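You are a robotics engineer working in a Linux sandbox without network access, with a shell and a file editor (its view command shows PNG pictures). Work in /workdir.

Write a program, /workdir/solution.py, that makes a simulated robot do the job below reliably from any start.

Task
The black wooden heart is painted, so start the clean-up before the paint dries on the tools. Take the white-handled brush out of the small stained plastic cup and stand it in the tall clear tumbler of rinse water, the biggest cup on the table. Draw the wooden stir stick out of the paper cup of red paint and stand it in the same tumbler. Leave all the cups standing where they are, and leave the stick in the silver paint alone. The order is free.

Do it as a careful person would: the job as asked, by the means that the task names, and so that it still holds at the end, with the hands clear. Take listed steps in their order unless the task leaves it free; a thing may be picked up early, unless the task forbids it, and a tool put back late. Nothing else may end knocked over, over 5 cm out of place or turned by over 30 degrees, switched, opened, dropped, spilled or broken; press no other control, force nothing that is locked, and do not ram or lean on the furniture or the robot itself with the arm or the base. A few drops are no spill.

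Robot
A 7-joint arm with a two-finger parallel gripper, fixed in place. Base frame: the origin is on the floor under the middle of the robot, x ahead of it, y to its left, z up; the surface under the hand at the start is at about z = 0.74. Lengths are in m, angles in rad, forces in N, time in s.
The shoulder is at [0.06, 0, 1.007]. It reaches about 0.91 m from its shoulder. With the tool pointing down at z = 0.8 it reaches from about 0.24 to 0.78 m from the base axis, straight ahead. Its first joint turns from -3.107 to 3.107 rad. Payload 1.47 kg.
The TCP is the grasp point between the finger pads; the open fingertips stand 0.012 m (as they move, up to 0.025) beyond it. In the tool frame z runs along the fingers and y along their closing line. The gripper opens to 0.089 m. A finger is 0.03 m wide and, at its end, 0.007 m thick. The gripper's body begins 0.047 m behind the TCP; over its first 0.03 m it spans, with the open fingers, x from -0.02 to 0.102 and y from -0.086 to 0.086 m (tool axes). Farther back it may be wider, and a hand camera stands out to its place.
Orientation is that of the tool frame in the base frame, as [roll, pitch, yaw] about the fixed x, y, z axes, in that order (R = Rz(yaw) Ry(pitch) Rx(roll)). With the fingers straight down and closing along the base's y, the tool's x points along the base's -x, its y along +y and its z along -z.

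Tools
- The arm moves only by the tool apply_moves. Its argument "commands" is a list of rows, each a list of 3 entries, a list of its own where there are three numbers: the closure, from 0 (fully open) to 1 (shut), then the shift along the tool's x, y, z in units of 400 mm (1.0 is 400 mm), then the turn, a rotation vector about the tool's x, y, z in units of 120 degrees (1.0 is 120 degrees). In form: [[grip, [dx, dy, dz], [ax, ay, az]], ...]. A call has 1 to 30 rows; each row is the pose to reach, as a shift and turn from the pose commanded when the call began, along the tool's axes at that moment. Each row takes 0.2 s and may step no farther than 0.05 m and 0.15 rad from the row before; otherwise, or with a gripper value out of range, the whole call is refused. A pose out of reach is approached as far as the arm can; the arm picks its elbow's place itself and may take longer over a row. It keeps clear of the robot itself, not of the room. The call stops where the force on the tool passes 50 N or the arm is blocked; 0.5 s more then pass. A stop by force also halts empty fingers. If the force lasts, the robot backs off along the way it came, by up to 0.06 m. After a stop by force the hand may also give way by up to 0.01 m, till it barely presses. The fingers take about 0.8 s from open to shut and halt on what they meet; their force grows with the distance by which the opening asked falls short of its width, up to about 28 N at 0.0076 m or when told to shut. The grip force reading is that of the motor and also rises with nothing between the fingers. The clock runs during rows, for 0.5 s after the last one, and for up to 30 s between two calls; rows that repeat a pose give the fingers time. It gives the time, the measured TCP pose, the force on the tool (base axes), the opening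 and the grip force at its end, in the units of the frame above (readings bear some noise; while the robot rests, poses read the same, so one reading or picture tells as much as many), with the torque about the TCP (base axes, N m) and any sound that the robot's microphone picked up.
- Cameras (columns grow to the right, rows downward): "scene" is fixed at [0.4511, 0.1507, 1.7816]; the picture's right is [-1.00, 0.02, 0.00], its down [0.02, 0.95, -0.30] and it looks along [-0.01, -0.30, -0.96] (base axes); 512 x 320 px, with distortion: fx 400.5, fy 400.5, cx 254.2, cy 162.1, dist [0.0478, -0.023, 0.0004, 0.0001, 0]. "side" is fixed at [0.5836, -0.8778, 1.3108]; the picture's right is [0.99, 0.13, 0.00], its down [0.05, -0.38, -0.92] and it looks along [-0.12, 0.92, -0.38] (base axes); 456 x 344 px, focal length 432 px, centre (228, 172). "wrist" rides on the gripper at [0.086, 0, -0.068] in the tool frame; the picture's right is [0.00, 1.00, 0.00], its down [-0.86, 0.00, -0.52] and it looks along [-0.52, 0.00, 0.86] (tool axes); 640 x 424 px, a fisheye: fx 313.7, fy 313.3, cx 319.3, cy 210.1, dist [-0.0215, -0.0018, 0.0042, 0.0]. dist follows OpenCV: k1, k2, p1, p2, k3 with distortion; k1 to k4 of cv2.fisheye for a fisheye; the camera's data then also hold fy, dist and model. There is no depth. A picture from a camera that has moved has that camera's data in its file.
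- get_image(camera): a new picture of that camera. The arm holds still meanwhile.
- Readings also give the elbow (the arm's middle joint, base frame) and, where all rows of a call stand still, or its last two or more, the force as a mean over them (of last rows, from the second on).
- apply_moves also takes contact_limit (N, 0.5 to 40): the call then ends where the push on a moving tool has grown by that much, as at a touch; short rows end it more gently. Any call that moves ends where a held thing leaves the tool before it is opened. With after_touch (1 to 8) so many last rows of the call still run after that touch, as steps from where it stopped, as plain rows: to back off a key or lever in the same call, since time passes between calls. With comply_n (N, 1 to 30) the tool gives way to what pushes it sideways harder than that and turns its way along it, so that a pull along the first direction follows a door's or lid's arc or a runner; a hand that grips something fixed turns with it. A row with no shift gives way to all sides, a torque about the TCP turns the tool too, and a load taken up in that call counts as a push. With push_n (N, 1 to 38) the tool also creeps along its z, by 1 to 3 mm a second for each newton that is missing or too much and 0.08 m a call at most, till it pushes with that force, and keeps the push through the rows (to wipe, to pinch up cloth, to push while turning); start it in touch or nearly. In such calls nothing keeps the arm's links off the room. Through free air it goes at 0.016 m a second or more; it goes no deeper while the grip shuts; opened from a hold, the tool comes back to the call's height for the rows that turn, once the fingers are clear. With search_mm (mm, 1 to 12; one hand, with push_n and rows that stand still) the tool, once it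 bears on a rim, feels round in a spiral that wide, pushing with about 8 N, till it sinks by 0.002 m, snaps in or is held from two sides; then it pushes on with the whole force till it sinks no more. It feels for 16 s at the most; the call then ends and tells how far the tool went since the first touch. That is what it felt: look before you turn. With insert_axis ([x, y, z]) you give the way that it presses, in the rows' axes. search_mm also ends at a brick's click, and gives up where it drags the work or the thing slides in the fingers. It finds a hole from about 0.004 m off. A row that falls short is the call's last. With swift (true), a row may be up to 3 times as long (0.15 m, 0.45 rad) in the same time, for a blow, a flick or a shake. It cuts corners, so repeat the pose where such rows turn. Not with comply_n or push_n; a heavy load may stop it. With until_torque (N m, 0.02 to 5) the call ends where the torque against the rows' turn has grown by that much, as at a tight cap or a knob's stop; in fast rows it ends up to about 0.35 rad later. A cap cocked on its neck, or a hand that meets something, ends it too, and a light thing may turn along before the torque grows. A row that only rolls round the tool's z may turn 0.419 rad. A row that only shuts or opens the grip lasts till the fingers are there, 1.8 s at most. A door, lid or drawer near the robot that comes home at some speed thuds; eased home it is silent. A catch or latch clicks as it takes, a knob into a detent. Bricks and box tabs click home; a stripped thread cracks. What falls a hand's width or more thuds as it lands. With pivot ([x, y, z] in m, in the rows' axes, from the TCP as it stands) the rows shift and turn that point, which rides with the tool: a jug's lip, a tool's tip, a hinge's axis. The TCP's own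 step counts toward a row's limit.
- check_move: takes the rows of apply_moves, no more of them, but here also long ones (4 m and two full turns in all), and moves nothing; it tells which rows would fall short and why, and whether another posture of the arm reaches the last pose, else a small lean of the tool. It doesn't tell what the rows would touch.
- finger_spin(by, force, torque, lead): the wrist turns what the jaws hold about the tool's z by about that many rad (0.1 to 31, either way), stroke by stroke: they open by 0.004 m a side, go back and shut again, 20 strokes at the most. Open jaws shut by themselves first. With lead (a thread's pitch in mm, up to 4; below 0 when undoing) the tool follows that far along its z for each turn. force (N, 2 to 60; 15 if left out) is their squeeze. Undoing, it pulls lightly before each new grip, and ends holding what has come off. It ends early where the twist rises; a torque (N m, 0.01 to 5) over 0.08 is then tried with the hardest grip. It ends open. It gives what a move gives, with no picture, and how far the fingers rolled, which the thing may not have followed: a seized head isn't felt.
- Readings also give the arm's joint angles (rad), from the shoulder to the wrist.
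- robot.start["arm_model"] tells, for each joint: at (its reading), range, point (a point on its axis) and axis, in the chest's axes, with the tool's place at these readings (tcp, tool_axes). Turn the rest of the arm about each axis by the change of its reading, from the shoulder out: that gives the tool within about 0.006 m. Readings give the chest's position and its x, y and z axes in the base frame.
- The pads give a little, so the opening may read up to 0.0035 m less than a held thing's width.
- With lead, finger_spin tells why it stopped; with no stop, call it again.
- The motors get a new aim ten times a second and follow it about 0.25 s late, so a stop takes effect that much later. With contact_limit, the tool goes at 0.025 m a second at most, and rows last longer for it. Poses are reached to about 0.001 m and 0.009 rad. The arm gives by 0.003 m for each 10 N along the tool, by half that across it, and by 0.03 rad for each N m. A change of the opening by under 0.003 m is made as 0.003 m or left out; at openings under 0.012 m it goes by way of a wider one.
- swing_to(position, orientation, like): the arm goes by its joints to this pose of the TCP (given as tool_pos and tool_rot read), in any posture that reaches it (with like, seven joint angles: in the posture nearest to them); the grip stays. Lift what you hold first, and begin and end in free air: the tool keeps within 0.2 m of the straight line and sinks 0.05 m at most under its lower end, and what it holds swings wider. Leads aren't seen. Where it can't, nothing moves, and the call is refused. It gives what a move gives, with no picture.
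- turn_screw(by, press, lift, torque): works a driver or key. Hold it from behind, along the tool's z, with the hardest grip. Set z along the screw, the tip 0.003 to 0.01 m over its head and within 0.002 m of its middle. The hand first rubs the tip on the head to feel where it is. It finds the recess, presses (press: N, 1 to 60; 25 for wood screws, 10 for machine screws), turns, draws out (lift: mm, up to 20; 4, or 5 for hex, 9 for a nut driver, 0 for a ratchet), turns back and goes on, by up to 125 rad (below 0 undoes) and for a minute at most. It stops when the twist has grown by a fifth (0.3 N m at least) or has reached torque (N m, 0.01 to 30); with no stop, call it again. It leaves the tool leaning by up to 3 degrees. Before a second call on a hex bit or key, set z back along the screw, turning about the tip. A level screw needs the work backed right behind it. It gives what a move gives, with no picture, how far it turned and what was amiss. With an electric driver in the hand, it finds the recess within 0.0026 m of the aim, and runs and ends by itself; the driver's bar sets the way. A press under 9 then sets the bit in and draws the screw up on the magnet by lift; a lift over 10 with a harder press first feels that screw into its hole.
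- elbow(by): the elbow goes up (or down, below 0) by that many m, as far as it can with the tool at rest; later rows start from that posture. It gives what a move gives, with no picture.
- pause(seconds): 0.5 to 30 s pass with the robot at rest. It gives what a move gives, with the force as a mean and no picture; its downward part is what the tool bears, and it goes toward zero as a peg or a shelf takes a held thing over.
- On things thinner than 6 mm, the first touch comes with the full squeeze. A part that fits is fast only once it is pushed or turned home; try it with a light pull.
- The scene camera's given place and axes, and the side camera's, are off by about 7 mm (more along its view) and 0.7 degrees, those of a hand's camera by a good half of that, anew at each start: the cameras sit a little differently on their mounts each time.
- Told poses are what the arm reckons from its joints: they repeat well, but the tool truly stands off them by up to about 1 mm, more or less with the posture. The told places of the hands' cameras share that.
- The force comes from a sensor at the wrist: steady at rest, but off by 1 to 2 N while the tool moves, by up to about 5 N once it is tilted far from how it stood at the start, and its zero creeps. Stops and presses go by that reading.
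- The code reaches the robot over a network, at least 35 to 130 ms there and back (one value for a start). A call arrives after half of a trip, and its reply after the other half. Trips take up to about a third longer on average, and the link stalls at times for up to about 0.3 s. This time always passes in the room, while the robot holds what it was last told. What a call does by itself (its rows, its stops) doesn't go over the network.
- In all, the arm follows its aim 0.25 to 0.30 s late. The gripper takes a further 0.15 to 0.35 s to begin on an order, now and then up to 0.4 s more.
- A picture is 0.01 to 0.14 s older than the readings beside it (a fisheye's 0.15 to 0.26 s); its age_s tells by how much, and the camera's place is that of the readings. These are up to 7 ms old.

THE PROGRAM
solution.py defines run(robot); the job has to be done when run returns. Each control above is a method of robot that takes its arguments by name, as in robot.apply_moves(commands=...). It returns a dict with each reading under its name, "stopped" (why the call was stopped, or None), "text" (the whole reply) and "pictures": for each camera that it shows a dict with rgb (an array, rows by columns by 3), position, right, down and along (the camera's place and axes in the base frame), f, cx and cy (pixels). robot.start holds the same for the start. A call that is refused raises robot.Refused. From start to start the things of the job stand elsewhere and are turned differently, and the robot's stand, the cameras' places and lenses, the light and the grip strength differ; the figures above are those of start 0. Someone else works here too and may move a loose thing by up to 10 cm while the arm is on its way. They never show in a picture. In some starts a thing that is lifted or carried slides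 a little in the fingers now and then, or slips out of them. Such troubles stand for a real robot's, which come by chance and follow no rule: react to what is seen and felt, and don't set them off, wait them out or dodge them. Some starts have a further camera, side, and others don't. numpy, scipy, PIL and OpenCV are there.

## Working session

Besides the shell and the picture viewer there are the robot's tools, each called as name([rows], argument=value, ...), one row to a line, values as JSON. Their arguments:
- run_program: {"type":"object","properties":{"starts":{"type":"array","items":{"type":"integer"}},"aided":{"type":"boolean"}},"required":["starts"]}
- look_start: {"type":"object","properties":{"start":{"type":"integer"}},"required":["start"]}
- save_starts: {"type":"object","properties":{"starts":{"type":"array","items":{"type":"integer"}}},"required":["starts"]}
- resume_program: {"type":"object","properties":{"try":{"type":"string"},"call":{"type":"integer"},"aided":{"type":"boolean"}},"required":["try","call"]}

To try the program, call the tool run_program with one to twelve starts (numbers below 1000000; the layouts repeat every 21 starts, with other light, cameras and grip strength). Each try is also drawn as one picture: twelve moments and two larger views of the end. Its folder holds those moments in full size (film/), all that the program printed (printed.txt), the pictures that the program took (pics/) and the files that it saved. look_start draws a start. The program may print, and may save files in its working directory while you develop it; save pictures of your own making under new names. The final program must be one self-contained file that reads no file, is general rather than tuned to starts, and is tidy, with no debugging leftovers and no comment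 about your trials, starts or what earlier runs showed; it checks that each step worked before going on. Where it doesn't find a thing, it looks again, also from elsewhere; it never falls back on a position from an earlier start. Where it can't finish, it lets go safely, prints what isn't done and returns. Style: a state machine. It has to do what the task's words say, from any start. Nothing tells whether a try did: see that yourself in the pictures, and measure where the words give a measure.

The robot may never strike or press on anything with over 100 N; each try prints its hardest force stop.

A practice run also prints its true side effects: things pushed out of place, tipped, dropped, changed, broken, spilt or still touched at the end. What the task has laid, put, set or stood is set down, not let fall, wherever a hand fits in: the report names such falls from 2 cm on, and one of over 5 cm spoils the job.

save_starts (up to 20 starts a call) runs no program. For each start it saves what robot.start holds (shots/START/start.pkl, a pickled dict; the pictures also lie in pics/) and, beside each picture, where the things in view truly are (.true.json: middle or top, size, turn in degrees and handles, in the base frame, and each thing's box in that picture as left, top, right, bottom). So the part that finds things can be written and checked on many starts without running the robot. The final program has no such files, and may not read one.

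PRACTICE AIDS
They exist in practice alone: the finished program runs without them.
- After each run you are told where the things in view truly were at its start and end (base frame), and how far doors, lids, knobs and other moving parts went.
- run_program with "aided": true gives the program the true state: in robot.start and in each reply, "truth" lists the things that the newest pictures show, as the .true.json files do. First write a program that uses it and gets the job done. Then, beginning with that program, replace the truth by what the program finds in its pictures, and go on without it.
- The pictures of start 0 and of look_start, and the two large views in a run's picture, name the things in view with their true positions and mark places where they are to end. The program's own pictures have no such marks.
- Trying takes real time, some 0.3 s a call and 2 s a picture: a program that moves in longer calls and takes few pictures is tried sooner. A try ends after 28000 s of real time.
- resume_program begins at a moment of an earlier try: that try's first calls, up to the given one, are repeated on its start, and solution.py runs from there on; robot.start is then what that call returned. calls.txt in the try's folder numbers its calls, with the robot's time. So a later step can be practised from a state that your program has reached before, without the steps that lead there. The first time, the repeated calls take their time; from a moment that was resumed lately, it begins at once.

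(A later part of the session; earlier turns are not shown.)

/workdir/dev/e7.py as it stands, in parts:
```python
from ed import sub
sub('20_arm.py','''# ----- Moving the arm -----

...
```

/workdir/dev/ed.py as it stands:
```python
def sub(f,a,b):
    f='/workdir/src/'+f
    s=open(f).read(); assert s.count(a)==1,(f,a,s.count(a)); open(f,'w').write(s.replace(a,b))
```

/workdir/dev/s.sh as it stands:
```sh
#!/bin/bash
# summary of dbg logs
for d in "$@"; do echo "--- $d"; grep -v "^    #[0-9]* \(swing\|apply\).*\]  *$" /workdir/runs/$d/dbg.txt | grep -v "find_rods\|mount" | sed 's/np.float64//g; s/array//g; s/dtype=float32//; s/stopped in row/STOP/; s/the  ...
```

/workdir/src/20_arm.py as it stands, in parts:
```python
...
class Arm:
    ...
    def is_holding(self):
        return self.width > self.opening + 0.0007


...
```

```bash
cd /workdir && ls runs/048_start170; sed -n 1,60p runs/048_start170/calls.txt | cut -c1-200
```

```text
calls.txt
dbg.txt
film
film.png
log.pkl
pics
printed.txt
solution.py
1 3.2 s swing_to
2 3.3 s get_image
3 5.4 s swing_to
4 5.4 s get_image
5 7.6 s swing_to
6 7.6 s get_image
7 10.0 s swing_to
8 10.0 s get_image
9 27.3 s swing_to
10 27.3 s get_image
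11 29.3 s swing_to
12 29.4 s get_image
13 33.6 s swing_to
14 33.6 s check_move
15 35.4 s apply_moves
16 37.0 s apply_moves
17 37.0 s get_image
18 37.9 s apply_moves
19 39.5 s apply_moves
20 41.2 s apply_moves
21 44.0 s apply_moves
22 47.4 s apply_moves
23 48.5 s check_move
24 51.5 s apply_moves
25 53.1 s apply_moves
26 55.1 s swing_to
27 55.2 s get_image
28 56.7 s swing_to
29 56.8 s get_image
30 60.0 s swing_to
31 60.1 s get_image
32 65.7 s swing_to
33 65.8 s get_image
34 68.6 s swing_to
35 68.6 s get_image
36 69.9 s swing_to
37 70.0 s get_image
38 72.3 s swing_to
39 72.4 s get_image
40 91.0 s swing_to
41 91.1 s get_image
42 93.5 s swing_to
43 93.5 s get_image
44 101.2 s swing_to
45 101.2 s check_move
46 103.4 s apply_moves
47 110.0 s apply_moves
48 114.0 s apply_moves
49 117.1 s apply_moves
50 119.2 s apply_moves
51 123.0 s apply_moves
52 125.4 s apply_moves
53 127.2 s apply_moves
54 130.7 s swing_to
55 130.7 s get_image
56 132.2 s swing_to
57 132.2 s get_image
58 136.0 s swing_to
59 136.0 s get_image
60 138.3 s swing_to
```

```bash
cd /workdir && cut -c1-200 runs/045_start156/dbg.txt; echo; cut -c1-200 runs/046_start156/dbg.txt; grep -h "^    #" runs/044_start15[269]/dbg.txt | awk '{print}' | sed -n 1,30p | cut -c1-200
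```

```text
45 0.002 0 0.024 -6.0 z 0.7686 w 0.0096 gf 27.8 F 5.0 | LOST in medz 0.0
45 0.002 0.008 0.024 -37.0 z 0.7687 w 0.0096 gf 18.3 F 3.5 | LOST in fastx 0.0081
45 0.002 0 0.024 -34.0 z 0.7687 w 0.0096 gf 28.0 F 3.3 | LOST in medz 0.0
45 0.002 0.008 0.024 -36.0 z 0.7686 w 0.0096 gf 19.2 F 4.8 | held
45 0.002 0 0.024 -37.0 z 0.7686 w 0.0096 gf 27.8 F 4.5 | LOST in medz 0.0
45 0.002 0.008 0.024 -35.0 z 0.7686 w 0.0096 gf 18.8 F 4.7 | LOST in fastx 0.0081
45 0.002 0 0.024 -37.0 z 0.7687 w 0.0096 gf 27.8 F 4.4 | LOST in slowup 0.0
45 0.002 0.008 0.024 -36.0 z 0.7685 w 0.0096 gf 19.1 F 4.5 | held
45 0.002 0 0.024 -37.0 z 0.7686 w 0.0096 gf 27.9 F 4.8 | LOST in home 0.0044
45 0.002 0.008 0.024 -37.0 z 0.7686 w 0.0096 gf 19.3 F 4.2 | LOST in fastx 0.0075
45 0.002 0 0.024 -38.0 z 0.7687 w 0.0096 gf 27.9 F 4.2 | LOST in slowx 0.0
45 0.002 0.008 0.024 -37.0 z 0.7687 w 0.0096 gf 19.2 F 4.7 | held
45 0.002 0 0.024 -37.0 z 0.7686 w 0.0096 gf 27.7 F 3.5 | LOST in slowup 0.0
45 0.002 0.008 0.024 -33.0 z 0.7686 w 0.0096 gf 18.3 F 4.6 | held
45 0.002 0 0.024 -38.0 z 0.7687 w 0.0096 gf 28.2 F 4.4 | LOST in lift 0.0
45 0.002 0.008 0.024 -33.0 z 0.7685 w 0.0096 gf 18.4 F 3.8 | held
45 0.002 0 0.024 -37.0 z 0.7687 w 0.0096 gf 27.3 F 4.2 | LOST in medz 0.0
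45 0.002 0.008 0.024 -48.0 z 0.7687 w 0.0096 gf 18.7 F 4.3 | LOST in slowup 0.0072
45 0.002 0 0.024 -42.0 z 0.7689 w 0.0096 gf 27.7 F 4.9 | LOST in fastx 0.0
45 0.002 0.008 0.024 -48.0 z 0.7687 w 0.0096 gf 19.1 F 4.2 | held
45 0.002 0 0.024 -36.0 z 0.7687 w 0.0096 gf 28.3 F 3.9 | LOST in slowup 0.0
45 0.002 0.008 0.024 -38.0 z 0.7686 w 0.0096 gf 19.6 F 3.8 | LOST in fastx 0.0036
45 0.002 0 0.024 -29.0 z 0.7687 w 0.0096 gf 27.6 F 2.6 | held
45 0.002 0.008 0.024 -36.0 z 0.7686 w 0.0096 gf 19.0 F 4.2 | LOST in fastx 0.0075

45 0.002 0.009 0.024 -6.0 z 0.7685 w 0.0096 gf 2.1 F 4.1 | LOST in lift 0.0096 1.8
68 0.002 0.008 0.024 -3.0 z 0.7693 w 0.0096 gf 4.4 F 4.9 | LOST in lift 0.0096 3.9
68 0.002 0.009 0.024 -2.0 z 0.7692 w 0.0096 gf 1.8 F 5.0 | LOST in lift 0.0096 1.8
45 0.002 0.0094 0.024 -3.0 z 0.7686 w 0.0096 gf 2.4 F 5.6 | LOST in lift 0.0096 1.7
45 0.002 0.009 0.024 -3.0 z 0.7687 w 0.0096 gf 1.9 F 4.8 | LOST in lift 0.0096 1.7
68 0.002 0.008 0.024 -4.0 z 0.7692 w 0.0096 gf 19.6 F 4.8 | LOST in slowx 0.0012 0.0
68 0.002 0.009 0.024 -30.0 z 0.769 w 0.0096 gf 2.2 F 4.6 | LOST in lift 0.0096 1.7
45 0.002 0.0094 0.024 -29.0 z 0.7687 w 0.0096 gf 1.7 F 3.5 | LOST in lift 0.0096 2.8
45 0.002 0.009 0.024 -27.0 z 0.7686 w 0.0096 gf 11.6 F 4.9 | LOST in lift 0.0092 0.0
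68 0.002 0.008 0.024 -28.0 z 0.7693 w 0.0096 gf 20.4 F 4.6 | LOST in slowup 0.0008 0.0
68 0.002 0.009 0.024 172.0 z 0.7692 w 0.0096 gf 2.8 F 1.4 | LOST in lift 0.0096 2.8
45 0.002 0.0094 0.024 172.0 z 0.7686 w 0.0096 gf 2.4 F 5.5 | LOST in lift 0.0096 1.9
45 0.002 0.009 0.024 173.0 z 0.7687 w 0.0096 gf 14.3 F 5.1 | LOST in lift 0.0048 0.0
68 0.002 0.008 0.024 174.0 z 0.7692 w 0.0096 gf 17.6 F 5.5 | LOST in medz 0.0072 0.5
68 0.002 0.009 0.024 -22.0 z 0.7692 w 0.0096 gf 1.5 F 4.6 | LOST in lift 0.0096 1.6
45 0.002 0.0094 0.024 -21.0 z 0.7689 w 0.0096 gf 2.6 F 4.4 | LOST in lift 0.0096 3.6
45 0.002 0.009 0.024 -21.0 z 0.7687 w 0.0096 gf 3.3 F 4.3 | LOST in lift 0.0096 3.7
68 0.002 0.008 0.024 -20.0 z 0.7692 w 0.0096 gf 18.6 F 4.7 | LOST in slowx 0.0072 0.0
68 0.002 0.009 0.024 -46.0 z 0.7692 w 0.0096 gf 1.4 F 5.1 | LOST in lift 0.0096 1.5
45 0.002 0.0094 0.024 -46.0 z 0.7685 w 0.01 gf 0.7 F 5.4 | LOST in lift 0.0096 0.1
45 0.002 0.009 0.024 -47.0 z 0.7686 w 0.0096 gf 0.5 F 3.6 | LOST in lift 0.0096 0.5
68 0.002 0.008 0.024 -46.0 z 0.769 w 0.0096 gf 19.7 F 5.7 | LOST in slowx 0.0112 0.1
68 0.002 0.009 0.024 -34.0 z 0.7693 w 0.0096 gf 0.7 F 1.5 | LOST in lift 0.0096 0.4
45 0.002 0.0094 0.024 -34.0 z 0.7686 w 0.01 gf 0.5 F 5.0 | LOST in lift 0.0096 0.0
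45 0.002 0.009 0.024 -34.0 z 0.7687 w 0.0096 gf 1.5 F 4.9 | LOST in lift 0.0096 0.9
68 0.002 0.008 0.024 -33.0 z 0.7691 w 0.0096 gf 18.6 F 4.5 | LOST in fastx 0.0081 0.1
68 0.002 0.009 0.024 -39.0 z 0.7692 w 0.0096 gf 3.0 F 1.5 | LOST in lift 0.0096 2.9
45 0.002 0.0094 0.024 -40.0 z 0.7688 w 0.0096 gf 1.7 F 5.5 | LOST in lift 0.0096 1.4
45 0.002 0.009 0.024 -41.0 z 0.7688 w 0.0096 gf 1.0 F 3.9 | LOST in lift 0.0096 1.5
68 0.002 0.008 0.024 -39.0 z 0.7691 w 0.0096 gf 20.1 F 4.4 | LOST in medz 0.0112 1.6
68 0.002 0.009 0.024 -33.0 z 0.7693 w 0.0096 gf 0.7 F 1.1 | LOST in lift 0.0096 1.7
45 0.002 0.0094 0.024 -33.0 z 0.7687 w 0.0096 gf 1.3 F 4.9 | LOST in lift 0.0096 0.9
    #1 swing 3.2 [0.3649, 0.0005, 1.115] [0.0, -0.9, 0.0, 2.4, 0.0, 1.2, -0.0] 0.0888 [0.1, 0.1, -0.1]  
    #3 swing 5.3 [0.6732, 0.1193, 1.1105] [0.2, 0.1, 0.0, 1.6, -0.0, 0.9, 0.0] 0.0888 [0.1, -0.1, -0.1]  
    #5 swing 7.4 [0.6677, -0.1776, 1.111] [-0.3, 0.2, -0.0, 1.6, 0.0, 0.9, -0.0] 0.0888 [-0.1, -0.1, 0.1]  
    #7 swing 9.8 [0.3772, -0.3156, 1.1126] [-0.8, -0.4, -0.0, 2.2, 0.0, 0.9, -0.1] 0.0888 [-0.2, -0.2, 0.1]  
    #9 swing 22.4 [0.5297, -0.1217, 1.024] [-0.3, -0.3, 0.0, 2.4, 0.2, 0.5, -0.9] 0.0888 [-0.1, -0.1, -0.1]  
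    #11 swing 24.5 [0.6502, -0.1494, 1.0447] [-0.3, 0.4, 0.0, 1.3, -0.0, 1.3, -0.0] 0.0888 [0.0, -0.1, -0.2]  
    #13 swing 28.4 [0.606, -0.1954, 1.0106] [-0.6, 0.4, 0.0, 1.5, 0.4, 1.3, -1.8] 0.0888 [0.3, -0.2, -0.5]  
    #15 apply 30.2 [0.606, -0.1954, 1.0106] [-0.6, 0.4, 0.0, 1.5, 0.4, 1.3, -1.8] 0.036 [0.4, -0.2, -0.5]  
    #16 apply 31.6 [0.6069, -0.1962, 0.8676] [-0.5, 0.5, 0.1, 1.7, 0.5, 1.0, -1.9] 0.036 [0.5, -0.4, -0.1]  
    #18 apply 32.4 [0.6065, -0.1945, 0.8675] [-0.5, 0.5, 0.1, 1.7, 0.5, 1.0, -1.9] 0.036 [0.0, 0.0, 0.2]  
    #19 apply 34.0 [0.6162, -0.1764, 0.8222] [-0.5, 0.6, 0.1, 1.7, 0.5, 0.9, -1.9] 0.036 [0.1, -0.2, -0.2]  
    #20 apply 35.6 [0.6153, -0.1769, 0.8219] [-0.5, 0.6, 0.1, 1.7, 0.5, 0.9, -1.9] 0.0096 [-0.2, -0.1, -0.3]  
    #21 apply 38.4 [0.6082, -0.1938, 0.8951] [-0.5, 0.5, 0.1, 1.7, 0.5, 1.1, -1.9] 0.0096 [0.4, -0.3, -0.1]  
    #22 apply 40.3 [0.549, -0.1777, 1.0521] [-0.6, 0.1, 0.0, 1.7, 0.4, 1.4, -1.8] 0.0096 [0.4, -0.3, 0.5]  
    #23 apply 41.3 [0.4839, -0.2026, 1.0514] [-0.6, 0.0, -0.0, 1.8, 0.4, 1.4, -1.9] 0.0096 [0.2, -0.2, -0.3]  
    #24 apply 42.7 [0.484, -0.2026, 1.0514] [-0.6, 0.0, -0.0, 1.8, 0.4, 1.4, -1.9] 0.0253 [0.4, -0.1, -0.3]  
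    #25 apply 44.3 [0.484, -0.2026, 1.0514] [-0.6, 0.0, -0.0, 1.8, 0.4, 1.4, -1.9] 0.0 [0.4, -0.2, -0.2]  
    #28 apply 47.1 [0.391, -0.2317, 1.0513] [-0.6, -0.3, 0.0, 2.1, -0.0, 1.3, -1.6] 0.0 [0.1, -0.3, -0.4]  
    #29 apply 49.2 [0.3912, -0.2316, 1.0516] [-0.6, -0.3, 0.0, 2.1, -0.0, 1.3, -1.6] 0.0888 [0.1, -0.3, -0.2]  
    #30 swing 51.1 [0.3631, -0.1834, 1.0384] [-0.5, -0.7, -0.0, 2.5, -0.1, 1.0, -0.7] 0.0888 [-0.6, -0.3, 0.2]  
    #32 swing 52.5 [0.3845, -0.2694, 1.0446] [-0.7, -0.3, -0.1, 2.1, 0.1, 1.2, -0.1] 0.0888 [0.1, 0.1, 0.2]  
    #34 swing 54.3 [0.2982, -0.1938, 1.0253] [-0.7, -1.1, 0.0, 2.8, -0.0, 0.8, 0.7] 0.0888 [-0.2, -0.1, 0.0]  
    #36 swing 58.1 [0.3653, 0.0002, 1.1148] [0.0, -0.9, 0.0, 2.4, -0.0, 1.2, 0.0] 0.0888 [-0.1, 0.0, 0.1]  
    #38 swing 60.1 [0.6734, 0.1192, 1.1107] [0.2, 0.2, 0.0, 1.6, -0.0, 0.9, 0.0] 0.0888 [-0.2, -0.3, -0.4]  
    #40 swing 62.3 [0.6681, -0.1776, 1.1114] [-0.3, 0.2, -0.0, 1.5, 0.0, 1.0, -0.0] 0.0888 [0.0, -0.4, 0.0]  
    #42 swing 64.7 [0.378, -0.316, 1.1117] [-0.8, -0.4, -0.0, 2.2, 0.0, 0.9, -0.1] 0.0888 [0.0, 0.0, -0.2]  
    #44 swing 81.4 [0.4528, -0.2595, 1.0421] [-0.6, -0.1, -0.0, 2.0, -0.0, 1.1, -0.1] 0.0888 [0.0, 0.1, -0.1]  
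    #46 swing 83.4 [0.3426, -0.1946, 1.0242] [-0.7, -0.9, -0.0, 2.7, 0.2, 0.8, -1.0] 0.0888 [0.1, -0.3, -0.2]  
    #48 swing 86.6 [0.365, -0.0004, 1.1155] [-0.0, -0.9, 0.0, 2.4, 0.0, 1.2, 0.0] 0.0888 [-0.2, 0.1, -0.3]  
    #50 swing 88.6 [0.6731, 0.1187, 1.1105] [0.2, 0.1, 0.0, 1.6, -0.0, 0.9, 0.0] 0.0888 [0.2, 0.2, 0.0]  
```

```bash
cd /workdir/dev && python3 - <<'E'
from ed import sub
sub('20_arm.py','''        return self.width > self.opening + 0.0007''','''        """Whether the fingers press on something other than each other."""
        return self.width > 0.0007 and self.reading["gripper_force"] > 5''')
E
cd .. && python3 dev/build.py shim slip4
```

```text
(no output)
```

run_program(starts=[152,156,161,162,163,167], aided=true)

```text
start 152: the program ran to its end; ended at 171 s after 83 calls; force stops 0; side effects: none; picture: runs/049_start152/film.png
truly, at the start (base frame, m): art brush middle [0.872, -0.067, 0.814], turned 179.0 degrees; rinse cup middle [0.383, -0.243, 0.795], turned 125.0 degrees; red stir stick middle [0.627, -0.154, 0.791], turned -20.0 degrees; pearl paint flip lid middle [0.607, -0.298, 0.836], turned to -0.0 degrees (shut 0.0, open 150.0); pearl paint cap middle [0.607, -0.298, 0.824], turned -5.0 degrees; gold paint flip lid middle [0.582, -0.354, 0.836], turned to -0.0 degrees (shut 0.0, open 150.0); gold paint cap middle [0.582, -0.354, 0.824], turned -1.0 degrees; red paint tube middle [0.673, -0.04, 0.83], turned 173.0 degrees; red paint cup middle [0.635, -0.139, 0.768], turned -6.0 degrees; pearl paint bottle middle [0.607, -0.298, 0.784], turned -5.0 degrees; gold paint bottle middle [0.582, -0.354, 0.784], turned -1.0 degrees
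truly, at the end (base frame, m): art brush middle [0.872, -0.067, 0.814], turned 179.0 degrees; rinse cup middle [0.383, -0.243, 0.795], turned 125.0 degrees; red stir stick middle [0.434, -0.249, 0.741], turned -44.0 degrees; pearl paint flip lid middle [0.607, -0.298, 0.836], turned to -0.0 degrees (shut 0.0, open 150.0); gold paint flip lid middle [0.582, -0.354, 0.836], turned to -0.0 degrees (shut 0.0, open 150.0); pearl paint cap middle [0.607, -0.298, 0.824], turned -5.0 degrees; gold paint cap middle [0.582, -0.354, 0.824], turned -1.0 degrees; pearl paint bottle middle [0.607, -0.298, 0.784], turned -5.0 degrees; gold paint bottle middle [0.582, -0.354, 0.784], turned -1.0 degrees; red paint cup middle [0.635, -0.139, 0.768], turned -6.0 degrees; red paint tube middle [0.673, -0.04, 0.83], turned 173.0 degrees; gold paint cup middle [0.697, -0.158, 0.768], turned -10.0 degrees; tube cap middle [0.673, -0.04, 0.751], turned 173.0 degrees
truly, parts that move: pearl paint flip lid turns from 0 (shut) to 150 (open) degrees: -0 at the start, -0 to -0 on the way, -0 at the end; gold paint flip lid turns from 0 (shut) to 150 (open) degrees: -0 at the start, -0 to -0 on the way, -0 at the end
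The stir stick slipped out of the fingers; looking for it.
Leaving the stir stick: too many attempts.
NOT DONE: the stir stick is not seen standing in the tumbler.
NOT DONE: the brush is not seen standing in the tumbler.

start 156: the program ran to its end; ended at 406 s after 190 calls; force stops 0; side effects: red stick on the floor; red stick was dropped, not set down; picture: runs/049_start156/film.png
truly, at the start (base frame, m): art brush middle [0.822, -0.017, 0.814], turned 179.0 degrees; rinse cup middle [0.266, -0.061, 0.795], turned 17.0 degrees; red stir stick middle [0.577, -0.104, 0.791], turned -20.0 degrees; gold paint flip lid middle [0.532, -0.304, 0.836], turned to -0.0 degrees (shut 0.0, open 150.0); gold paint cap middle [0.532, -0.304, 0.824], turned -1.0 degrees; pearl paint flip lid middle [0.557, -0.248, 0.836], turned to -0.0 degrees (shut 0.0, open 150.0); pearl paint cap middle [0.557, -0.248, 0.824], turned -5.0 degrees; gold paint bottle middle [0.532, -0.304, 0.784], turned -1.0 degrees; pearl paint bottle middle [0.557, -0.248, 0.784], turned -5.0 degrees
truly, at the end (base frame, m): art brush middle [0.822, -0.017, 0.814], turned 179.0 degrees; rinse cup middle [0.266, -0.061, 0.795], turned 17.0 degrees; red stir stick middle [-0.414, -0.351, 0.005], turned 126.0 degrees; red paint tube middle [0.623, 0.01, 0.83], turned 173.0 degrees; texture paste tube middle [0.68, 0.039, 0.837], turned 169.0 degrees; red paint cup middle [0.586, -0.088, 0.768], turned -6.0 degrees; tube cap middle [0.623, 0.01, 0.751], turned 173.0 degrees; gold paint cup middle [0.647, -0.108, 0.768], turned -10.0 degrees; silver stir stick middle [0.732, -0.046, 0.791], turned 87.0 degrees; pearl paint flip lid middle [0.557, -0.248, 0.836],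 turned to -0.0 degrees (shut 0.0, open 150.0); tube cap middle [0.68, 0.039, 0.754], turned 169.0 degrees; silver paint cup middle [0.714, -0.045, 0.768], turned -14.0 degrees; pearl paint cap middle [0.557, -0.248, 0.824], turned -5.0 degrees; pearl paint bottle middle [0.557, -0.248, 0.784], turned -5.0 degrees; gold paint flip lid middle [0.532, -0.304, 0.836], turned to -0.0 degrees (shut 0.0, open 150.0); gold paint cap middle [0.532, -0.304, 0.824], turned -1.0 degrees
truly, parts that move: gold paint flip lid turns from 0 (shut) to 150 (open) degrees: -0 at the start, -0 to -0 on the way, -0 at the end; pearl paint flip lid turns from 0 (shut) to 150 (open) degrees: -0 at the start, -0 to -0 on the way, -0 at the end
The stir stick slipped out of the fingers; looking for it.
The stir stick slipped out of the fingers; looking for it.
The stir stick slipped out of the fingers; looking for it.
The stir stick slipped out of the fingers; looking for it.
Leaving the stir stick: too many attempts.
NOT DONE: the stir stick is not seen standing in the tumbler.
NOT DONE: the brush is not seen standing in the tumbler.

start 161: the program ran to its end; ended at 156 s after 78 calls; force stops 0; side effects: none; picture: runs/049_start161/film.png
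truly, at the start (base frame, m): art brush middle [0.872, -0.067, 0.814], turned 179.0 degrees; rinse cup middle [0.427, -0.066, 0.795], turned 25.0 degrees; red stir stick middle [0.627, -0.154, 0.791], turned -20.0 degrees; tote lid middle [0.575, 0.445, 0.886], turned -90.0 degrees
truly, at the end (base frame, m): art brush middle [0.872, -0.067, 0.814], turned 179.0 degrees; rinse cup middle [0.427, -0.066, 0.795], turned 25.0 degrees; red stir stick middle [0.424, -0.067, 0.79], turned -58.0 degrees; red paint tube middle [0.673, -0.04, 0.83], turned 173.0 degrees; pearl paint flip lid middle [0.607, -0.298, 0.836], turned to -0.0 degrees (shut 0.0, open 150.0); red paint cup middle [0.635, -0.138, 0.768], turned -5.0 degrees; pearl paint cap middle [0.607, -0.298, 0.824], turned -5.0 degrees; gold paint flip lid middle [0.582, -0.354, 0.836], turned to -0.0 degrees (shut 0.0, open 150.0); gold paint cap middle [0.582, -0.354, 0.824], turned -1.0 degrees; pearl paint bottle middle [0.607, -0.298, 0.784], turned -5.0 degrees; tube cap middle [0.673, -0.04, 0.751], turned 173.0 degrees; texture paste tube middle [0.73, -0.011, 0.837], turned 169.0 degrees; gold paint bottle middle [0.582, -0.354, 0.784], turned -1.0 degrees
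truly, parts that move: pearl paint flip lid turns from 0 (shut) to 150 (open) degrees: -0 at the start, -0 to -0 on the way, -0 at the end; gold paint flip lid turns from 0 (shut) to 150 (open) degrees: -0 at the start, -0 to -0 on the way, -0 at the end
The stir stick slipped out of the fingers; looking for it.
The stir stick stands in the tumbler.
NOT DONE: the brush is not seen standing in the tumbler.

start 162: the program ran to its end; ended at 544 s after 261 calls; force stops 0; side effects: red stick was dropped, not set down; picture: runs/049_start162/film.png
truly, at the start (base frame, m): art brush middle [0.872, -0.067, 0.814], turned 179.0 degrees; rinse cup middle [0.424, -0.132, 0.795], turned 4.0 degrees; red stir stick middle [0.627, -0.154, 0.791], turned -20.0 degrees; red paint tube middle [0.673, -0.04, 0.83], turned 173.0 degrees
truly, at the end (base frame, m): art brush middle [0.872, -0.067, 0.814], turned 179.0 degrees; rinse cup middle [0.424, -0.132, 0.795], turned 4.0 degrees; red stir stick middle [0.309, -0.247, 0.741], turned -170.0 degrees; gold paint flip lid middle [0.582, -0.354, 0.836], turned to -0.0 degrees (shut 0.0, open 150.0); pearl paint flip lid middle [0.607, -0.298, 0.836], turned to -0.0 degrees (shut 0.0, open 150.0); gold paint cap middle [0.582, -0.354, 0.824], turned -1.0 degrees; pearl paint cap middle [0.607, -0.298, 0.824], turned -5.0 degrees; gold paint bottle middle [0.582, -0.354, 0.784], turned -1.0 degrees; pearl paint bottle middle [0.607, -0.298, 0.784], turned -5.0 degrees; red paint cup middle [0.635, -0.139, 0.768], turned -6.0 degrees; red paint tube middle [0.673, -0.04, 0.83], turned 173.0 degrees
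truly, parts that move: pearl paint flip lid turns from 0 (shut) to 150 (open) degrees: -0 at the start, -0 to -0 on the way, -0 at the end; gold paint flip lid turns from 0 (shut) to 150 (open) degrees: -0 at the start, -0 to -0 on the way, -0 at the end
The stir stick slipped out of the fingers; looking for it.
The stir stick slipped out of the fingers; looking for it.
The stir stick slipped out of the fingers; looking for it.
The stir stick slipped out of the fingers; looking for it.
Leaving the stir stick: too many attempts.
NOT DONE: the stir stick is not seen standing in the tumbler.
NOT DONE: the brush is not seen standing in the tumbler.

start 163: the program ran to its end; ended at 360 s after 174 calls; force stops 0; side effects: none; picture: runs/049_start163/film.png
truly, at the start (base frame, m): art brush middle [0.822, -0.117, 0.814], turned 179.0 degrees; rinse cup middle [0.321, -0.151, 0.795], turned -2.0 degrees; red stir stick middle [0.577, -0.204, 0.791], turned -20.0 degrees; red paint tube middle [0.623, -0.09, 0.83], turned 173.0 degrees; red paint cup middle [0.585, -0.189, 0.768], turned -6.0 degrees; texture paste tube middle [0.68, -0.061, 0.837], turned 169.0 degrees; pearl paint flip lid middle [0.557, -0.348, 0.836], turned to -0.0 degrees (shut 0.0, open 150.0); tube cap middle [0.623, -0.09, 0.751], turned 173.0 degrees; pearl paint cap middle [0.557, -0.348, 0.824], turned -5.0 degrees
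truly, at the end (base frame, m): art brush middle [0.822, -0.117, 0.814], turned 179.0 degrees; rinse cup middle [0.321, -0.151, 0.795], turned -2.0 degrees; red stir stick middle [0.319, -0.148, 0.79], turned -121.0 degrees; pearl paint flip lid middle [0.557, -0.348, 0.836], turned to -0.0 degrees (shut 0.0, open 150.0); pearl paint cap middle [0.557, -0.348, 0.824], turned -5.0 degrees; red paint tube middle [0.623, -0.09, 0.83], turned 173.0 degrees; red paint cup middle [0.585, -0.189, 0.768], turned -6.0 degrees; gold paint flip lid middle [0.549, -0.388, 0.836], turned to -0.0 degrees (shut 0.0, open 150.0); gold paint cap middle [0.549, -0.388, 0.824], turned -12.0 degrees; pearl paint bottle middle [0.557, -0.348, 0.784], turned -5.0 degrees
truly, parts that move: pearl paint flip lid turns from 0 (shut) to 150 (open) degrees: -0 at the start, -0 to -0 on the way, -0 at the end; gold paint flip lid turns from 0 (shut) to 150 (open) degrees: -0 at the start, -0 to -0 on the way, -0 at the end
The stir stick slipped out of the fingers; looking for it.
The stir stick slipped out of the fingers; looking for it.
The stir stick slipped out of the fingers; looking for it.
The stir stick stands in the tumbler.
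NOT DONE: the brush is not seen standing in the tumbler.

start 167: the program ran to its end; ended at 190 s after 95 calls; force stops 0; side effects: none; picture: runs/049_start167/film.png
truly, at the start (base frame, m): art brush middle [0.822, -0.017, 0.814], turned 179.0 degrees; rinse cup middle [0.296, -0.009, 0.795], turned 76.0 degrees; red stir stick middle [0.577, -0.104, 0.791], turned -20.0 degrees; tote lid middle [0.525, 0.495, 0.886], turned -90.0 degrees
truly, at the end (base frame, m): art brush middle [0.822, -0.017, 0.814], turned 179.0 degrees; rinse cup middle [0.296, -0.009, 0.795], turned 76.0 degrees; red stir stick middle [0.293, -0.011, 0.79], turned -90.0 degrees; red paint tube middle [0.623, 0.01, 0.83], turned 173.0 degrees; red paint cup middle [0.585, -0.088, 0.768], turned -4.0 degrees
truly, parts that move: pearl paint flip lid turns from 0 (shut) to 150 (open) degrees: -0 at the start, -0 to -0 on the way, -0 at the end; gold paint flip lid turns from 0 (shut) to 150 (open) degrees: -0 at the start, -0 to -0 on the way, -0 at the end
The stir stick slipped out of the fingers; looking for it.
The stir stick stands in the tumbler.
NOT DONE: the brush is not seen standing in the tumbler.
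```

```bash
cd /workdir && W=200 dev/s.sh 049_start156 049_start162 | grep -v "find_tumblers\|follow_tumbler\|find_standing\|'brush'\|find_shift\|== survey\|== locate\|== confirm"
```

```text
--- 049_start156
 find_rod 7.6s ('stir stick', '0.72 mid [ 0.578 -0.105 0.785] ax [-0.28 -0.51 0.81] err [ 0.0011 -0.0015 -0.006 ]')
 find_rod 1.0s ('stir stick', '0.74 mid [ 0.576 -0.104 0.788] ax [-0.27 -0.51 0.82] err [-0.0007 0.0002 -0.0025]')
== approach stir stick 24.9
 pick z [ 0.1979 0.3745 -0.9059] x [0.4232 0.801 0.4235] slant 10.0
== grasp stir stick 32.2
== draw stir stick 36.3
== carry stir stick 40.1
HOOK slip stir stick 0.55
{'name': 'red stir stick', 'centre': [0.347, -0.148, 0.741], 'size': [0.01, 0.002, 0.114], 'yaw': -19.0, 'tilt': 90, 'foot_top_z': [0.74, 0.742]} [ 0.266 -0.064 0.74 ]
 find_rod 19.5s ('stir stick', '0.80 mid [ 0.347 -0.147 0.742] ax [-0.34 -0.94 -0.09] err [0.0005 0.001 0.0011]')
 REFUSED swing_to it found no way there; nothing moved
 REFUSED swing_to it found no way there; nothing moved
 find_rod 2.0s ('stir stick', '0.85 mid [ 0.348 -0.145 0.746] ax [-0.33 -0.94 -0.02] err [0.0008 0.0035 0.0047]')
== approach stir stick 88.3
 pick z [ 0.1979 0.3745 -0.9059] x [0.4232 0.801 0.4235] slant 66.0
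== drag stir stick 88.3
 #56 apply 112.0 [0.3463, -0.1458, 0.7702] [-0.5, 0.1, -0.1, 2.6, 0.5, 0.7, -2.5] 0.0 [-0.1, 0.0, 0.6] STOP 12: touch
 find_rod 2.7s ('stir stick', '0.84 mid [ 0.469 -0.122 0.738] ax [-0.33 -0.94 -0. ] err [-0.0004 0.0007 -0.0028]')
== approach stir stick 125.3
 pick z [ 0.2694 0.774 -0.573 ] x [0.1883 0.5412 0.8195] slant 35.0
== grasp stir stick 143.3
 #73 apply 148.5 [0.4581, -0.154, 0.7669] [-0.8, 0.6, 0.0, 2.1, 0.9, 1.2, -2.7] 0.036 [-0.3, 0.5, -0.6] STOP 5: touch
== draw stir stick 151.9
 #76 apply 153.8 [0.4575, -0.1528, 0.8421] [-0.8, 0.4, 0.0, 2.1, 0.9, 1.3, -2.5] 0.0081 [0.1, 0.7, -0.8] STOP 7: the held thing left the tool; the commanded pose is now the measured one 
 find_rod 7.4s ('stir stick', '0.82 mid [ 0.512 -0.113 0.738] ax [ 0.47 -0.88 -0.01] err [-0.0009 -0. -0.0031]')
 find_rod 3.0s ('stir stick', '0.86 mid [ 0.512 -0.112 0.743] ax [ 0.46 -0.89 -0.01] err [-0.0008 0.0013 0.0025]')
== approach stir stick 195.0
 pick z [ 0.2694 0.774 -0.573 ] x [0.1883 0.5412 0.8195] slant 56.0
== drag stir stick 195.0
 #102 apply 217.4 [0.54, -0.1559, 0.7704] [-0.3, 0.3, -0.0, 2.4, -0.0, 0.0, 0.0] 0.0 [-0.2, 1.1, 0.5] STOP 13: touch
 find_rod 2.2s ('stir stick', '0.85 mid [ 0.445 -0.065 0.743] ax [ 0.44 -0.9 -0.02] err [-0.001 0.0025 0.0019]')
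== approach stir stick 230.0
 pick z [-0.3149 0.6471 -0.6944] x [-0.3039 0.6243 0.7196] slant 45.0
== grasp stir stick 249.2
 #119 apply 254.5 [0.4587, -0.0955, 0.7681] [-0.5, 0.6, 0.0, 1.9, 0.4, 1.4, -2.7] 0.036 [0.2, -0.5, 0.7] STOP 5: touch
== draw stir stick 257.6
 #122 apply 259.0 [0.4579, -0.0937, 0.8212] [-0.5, 0.5, 0.0, 1.9, 0.4, 1.5, -2.7] 0.0072 [0.4, -0.3, 0.2] STOP 6: the held thing left the tool; the commanded pose is now the measured one 
 REFUSED swing_to it found no way there; nothing moved
 REFUSED swing_to it found no way there; nothing moved
 find_rod 6.5s ('stir stick', '0.70 mid [ 0.444 -0.068 0.737] ax [ 0.44 -0.9 0.01] err [-0.0018 -0.0003 -0.0042]')
 find_rod 2.1s ('stir stick', '0.85 mid [ 0.445 -0.066 0.743] ax [ 0.43 -0.9 -0.01] err [-0.0011 0.0016 0.0018]')
== approach stir stick 300.9
 pick z [-0.3099 0.6458 -0.6978] x [-0.3019 0.6291 0.7163] slant 45.0
== grasp stir stick 318.4
 #153 apply 323.9 [0.4585, -0.0963, 0.768] [-0.5, 0.6, 0.1, 1.9, 0.4, 1.4, -2.7] 0.036 [0.7, -0.9, 0.8] STOP 6: touch
== draw stir stick 326.9
== carry stir stick 331.1
 inhand middle true [ 0.0023 -0.0007 0.043 ] est [ 0.0059 -0.0004 0.0424]
 place z [-0.4013 -0.0052 -0.9159] x [ 0.9159 -0.0054 -0.4013] axis [-0.3746 -0. 0.9272] foot [0.0169 0. 0.02 ]
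== lower stir stick 338.2
 #161 apply 339.5 [0.2716, -0.0618, 1.0276] [-0.8, -0.6, 0.5, 2.3, 0.1, 1.7, -0.5] 0.0075 [0.8, -0.5, 1.3] STOP 3: the held thing left the tool; the commanded pose is now the measured one 
 REFUSED swing_to it found no way there; nothing moved
 REFUSED swing_to it found no way there; nothing moved
 find_rod 6.6s ('stir stick', None)
 REFUSED swing_to it found no way there; nothing moved
 REFUSED swing_to it found no way there; nothing moved
 find_rod 13.1s ('stir stick', '0.42 mid [ 0.618 -0.059 0.755] ax [ 0.99 -0.13 -0.03] err [1.0324 0.2922 0.75 ]')
 find_rod 2.0s ('stir stick', None)
== choose brush 406.3
== choose 406.3
--- 049_start162
 find_rod 8.3s ('stir stick', '0.73 mid [ 0.626 -0.158 0.787] ax [-0.29 -0.49 0.82] err [-0.0013 -0.0045 -0.0037]')
 find_rod 1.4s ('stir stick', '0.75 mid [ 0.627 -0.156 0.791] ax [-0.26 -0.51 0.82] err [ 0.0002 -0.0016 -0.0003]')
== approach stir stick 23.2
 pick z [ 0.1916 0.3745 -0.9072] x [0.4133 0.8076 0.4206] slant 10.0
== grasp stir stick 31.3
== draw stir stick 36.2
== carry stir stick 39.9
HOOK slip stir stick 0.25
{'name': 'red stir stick', 'centre': [0.507, -0.228, 0.741], 'size': [0.01, 0.002, 0.114], 'yaw': -22.0, 'tilt': 90, 'foot_top_z': [0.74, 0.742]} [ 0.424 -0.134 0.74 ]
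 find_rod 18.7s ('stir stick', '0.71 mid [ 0.506 -0.228 0.738] ax [-0.38 -0.93 -0.02] err [-0.0013 -0.0002 -0.0028]')
 find_rod 2.0s ('stir stick', '0.87 mid [ 0.506 -0.229 0.74 ] ax [-0.38 -0.92 -0.04] err [-0.0008 -0.0011 -0.0006]')
== approach stir stick 84.5
 pick z [ 0.3006 0.7322 -0.6112] x [0.2321 0.5654 0.7915] slant 40.0
== grasp stir stick 102.1
 #56 apply 107.2 [0.4926, -0.2598, 0.7667] [-0.9, 0.7, 0.1, 1.7, 0.8, 1.3, -2.5] 0.036 [0.3, 1.2, 2.1] STOP 5: touch
== draw stir stick 109.8
 #59 apply 112.2 [0.4941, -0.2549, 0.8429] [-0.9, 0.6, 0.1, 1.8, 0.8, 1.4, -2.4] 0.0073 [0.4, 0.9, 1.5] STOP 7: the held thing left the tool; the commanded pose is now the measured one 
 find_rod 8.4s ('stir stick', '0.74 mid [ 0.486 -0.214 0.739] ax [-0.69 -0.72 -0.01] err [-0.0003 -0.0016 -0.0018]')
 find_rod 2.1s ('stir stick', '0.84 mid [ 0.487 -0.214 0.743] ax [-0.69 -0.72 -0.04] err [ 0.0007 -0.0016 0.0019]')
== approach stir stick 157.0
 pick z [ 0.3006 0.7322 -0.6112] x [0.2321 0.5654 0.7915] slant 45.0
== drag stir stick 157.0
 #85 apply 178.2 [0.4571, -0.2423, 0.7698] [-0.6, 0.4, -0.1, 2.2, 0.6, 0.7, -2.2] 0.0 [0.2, 0.5, 1.3] STOP 12: touch
 find_rod 2.7s ('stir stick', '0.87 mid [ 0.558 -0.191 0.743] ax [-0.7 -0.72 -0.01] err [ 0.001 -0.0014 0.002 ]')
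== approach stir stick 190.1
 pick z [ 0.5001 0.5135 -0.6973] x [0.4865 0.4995 0.7168] slant 45.0
== grasp stir stick 206.8
 #102 apply 212.1 [0.5339, -0.2148, 0.7674] [-0.7, 0.5, 0.1, 2.1, 1.1, 0.9, -2.4] 0.0364 [-0.1, 1.1, 1.7] STOP 6: touch
== draw stir stick 215.3
== carry stir stick 219.4
 inhand middle true [ 0.0032 -0.0002 0.0458] est [ 0.0058 -0.0011 0.0413]
 place z [-0.1955 -0.3406 -0.9196] x [ 0.4607 0.7959 -0.3927] axis [-0.1873 -0.3244 0.9272] foot [0.0084 0.0146 0.02 ]
== lower stir stick 224.1
 #110 apply 224.9 [0.4402, -0.1096, 1.0521] [-0.6, -0.2, 0.4, 2.0, -0.2, 1.4, -1.2] 0.008 [-0.6, -0.5, -0.1] STOP 2: the held thing left the tool; the commanded pose is now the measured one 
 find_rod 7.7s ('stir stick', '0.79 mid [0.439 0. 0.738] ax [-0.91 -0.4 0. ] err [ 0.0008 -0.0009 -0.0027]')
 find_rod 2.2s ('stir stick', '0.76 mid [ 0.439 -0.001 0.739] ax [-0.92 -0.4 -0.01] err [ 0.0008 -0.0022 -0.0016]')
== approach stir stick 262.8
 pick z [ 0.5001 0.5135 -0.6973] x [0.4865 0.4995 0.7168] slant 49.0
== drag stir stick 262.8
 #135 apply 284.7 [0.4281, -0.0007, 0.7698] [-0.1, 0.2, 0.0, 2.4, 0.3, 0.9, 0.4] 0.0 [0.2, -0.7, 1.3] STOP 13: touch
 find_rod 3.5s ('stir stick', '0.73 mid [0.439 0.022 0.739] ax [-0.92 -0.4 -0.01] err [ 0.0008 -0.0027 -0.0024]')
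== approach stir stick 295.6
 pick z [ 0.5001 0.5135 -0.6973] x [0.4865 0.4995 0.7168] slant 49.0
== drag stir stick 295.6
== approach stir stick 295.6
 pick z [ 0.3225 0.1409 -0.936 ] x [0.8577 0.3749 0.3519] slant 70.0
== grasp stir stick 311.9
 #152 apply 317.3 [0.4069, 0.0108, 0.7683] [1.0, 0.0, -0.8, 2.8, 1.6, 0.1, -1.7] 0.0364 [-0.4, 0.4, 1.6] STOP 6: touch
== draw stir stick 320.5
 #156 apply 324.6 [0.3488, 0.0098, 1.0512] [0.0, -1.0, -0.1, 2.6, 0.1, 1.1, -0.5] 0.0021 [0.0, 0.4, 0.1] STOP 8: the held thing left the tool; the commanded pose is now the measured one 
 find_rod 7.5s ('stir stick', '0.76 mid [ 0.257 -0.004 0.742] ax [-0.12 0.99 0.11] err [ 0.0023 -0.002 0.0011]')
 REFUSED swing_to it found no way there; nothing moved
 find_rod 1.7s ('stir stick', '0.86 mid [ 0.254 -0.004 0.742] ax [-0.16 0.99 -0.01] err [-0.0008 -0.0018 0.0007]')
== approach stir stick 361.7
 pick z [ 0.3225 0.1409 -0.936 ] x [0.8577 0.3749 0.3519] slant 96.0
== drag stir stick 361.7
 #182 apply 384.8 [0.2532, 0.0055, 0.7664] [0.3, -0.4, -0.0, 3.1, -0.6, 0.6, -2.2] 0.0 [-0.4, -0.8, 0.2] STOP 13: touch
 find_rod 1.9s ('stir stick', '0.80 mid [ 0.33 -0.126 0.738] ax [-0.15 0.99 -0. ] err [-0.0006 -0.0015 -0.0033]')
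== approach stir stick 401.4
 pick z [ 0.3225 0.1409 -0.936 ] x [0.8577 0.3749 0.3519] slant 95.0
== drag stir stick 401.4
 #196 apply 423.7 [0.3226, -0.0848, 0.7699] [-0.2, -0.1, 0.0, 2.9, -0.8, 0.5, -0.9] 0.0 [-0.7, -0.6, 0.2] STOP 12: touch
 REFUSED swing_to it found no way there; nothing moved
 REFUSED swing_to it found no way there; nothing moved
 REFUSED swing_to it found no way there; nothing moved
 find_rod 2.3s ('stir stick', '0.76 mid [ 0.308 -0.249 0.741] ax [-0.17 0.99 0. ] err [-0.0013 -0.0019 0. ]')
== approach stir stick 440.4
 pick z [ 0.3225 0.1409 -0.936 ] x [0.8577 0.3749 0.3519] slant 95.0
 REFUSED swing_to it found no way there; nothing moved
 REFUSED swing_to it found no way there; nothing moved
 REFUSED swing_to it found no way there; nothing moved
 find_rod 2.1s ('stir stick', '0.75 mid [ 0.307 -0.248 0.739] ax [-0.17 0.99 -0.01] err [-0.0018 -0.001 -0.0016]')
== approach stir stick 469.2
 pick z [ 0.3225 0.1409 -0.936 ] x [0.8577 0.3749 0.3519] slant 96.0
 REFUSED swing_to it found no way there; nothing moved
 REFUSED swing_to it found no way there; nothing moved
 find_rod 2.0s ('stir stick', '0.76 mid [ 0.309 -0.25 0.745] ax [-0.16 0.99 0.02] err [-0.0004 -0.0031 0.0035]')
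== approach stir stick 495.4
 pick z [ 0.3225 0.1409 -0.936 ] x [0.8577 0.3749 0.3519] slant 94.0
 REFUSED swing_to it found no way there; nothing moved
 REFUSED swing_to it found no way there; nothing moved
 REFUSED swing_to it found no way there; nothing moved
 find_rod 1.9s ('stir stick', '0.75 mid [ 0.308 -0.249 0.74 ] ax [-0.17 0.99 0.01] err [-0.0009 -0.0018 -0.0008]')
== approach stir stick 524.9
 pick z [ 0.3225 0.1409 -0.936 ] x [0.8577 0.3749 0.3519] slant 94.0
== choose brush 541.6
== choose 541.6
```

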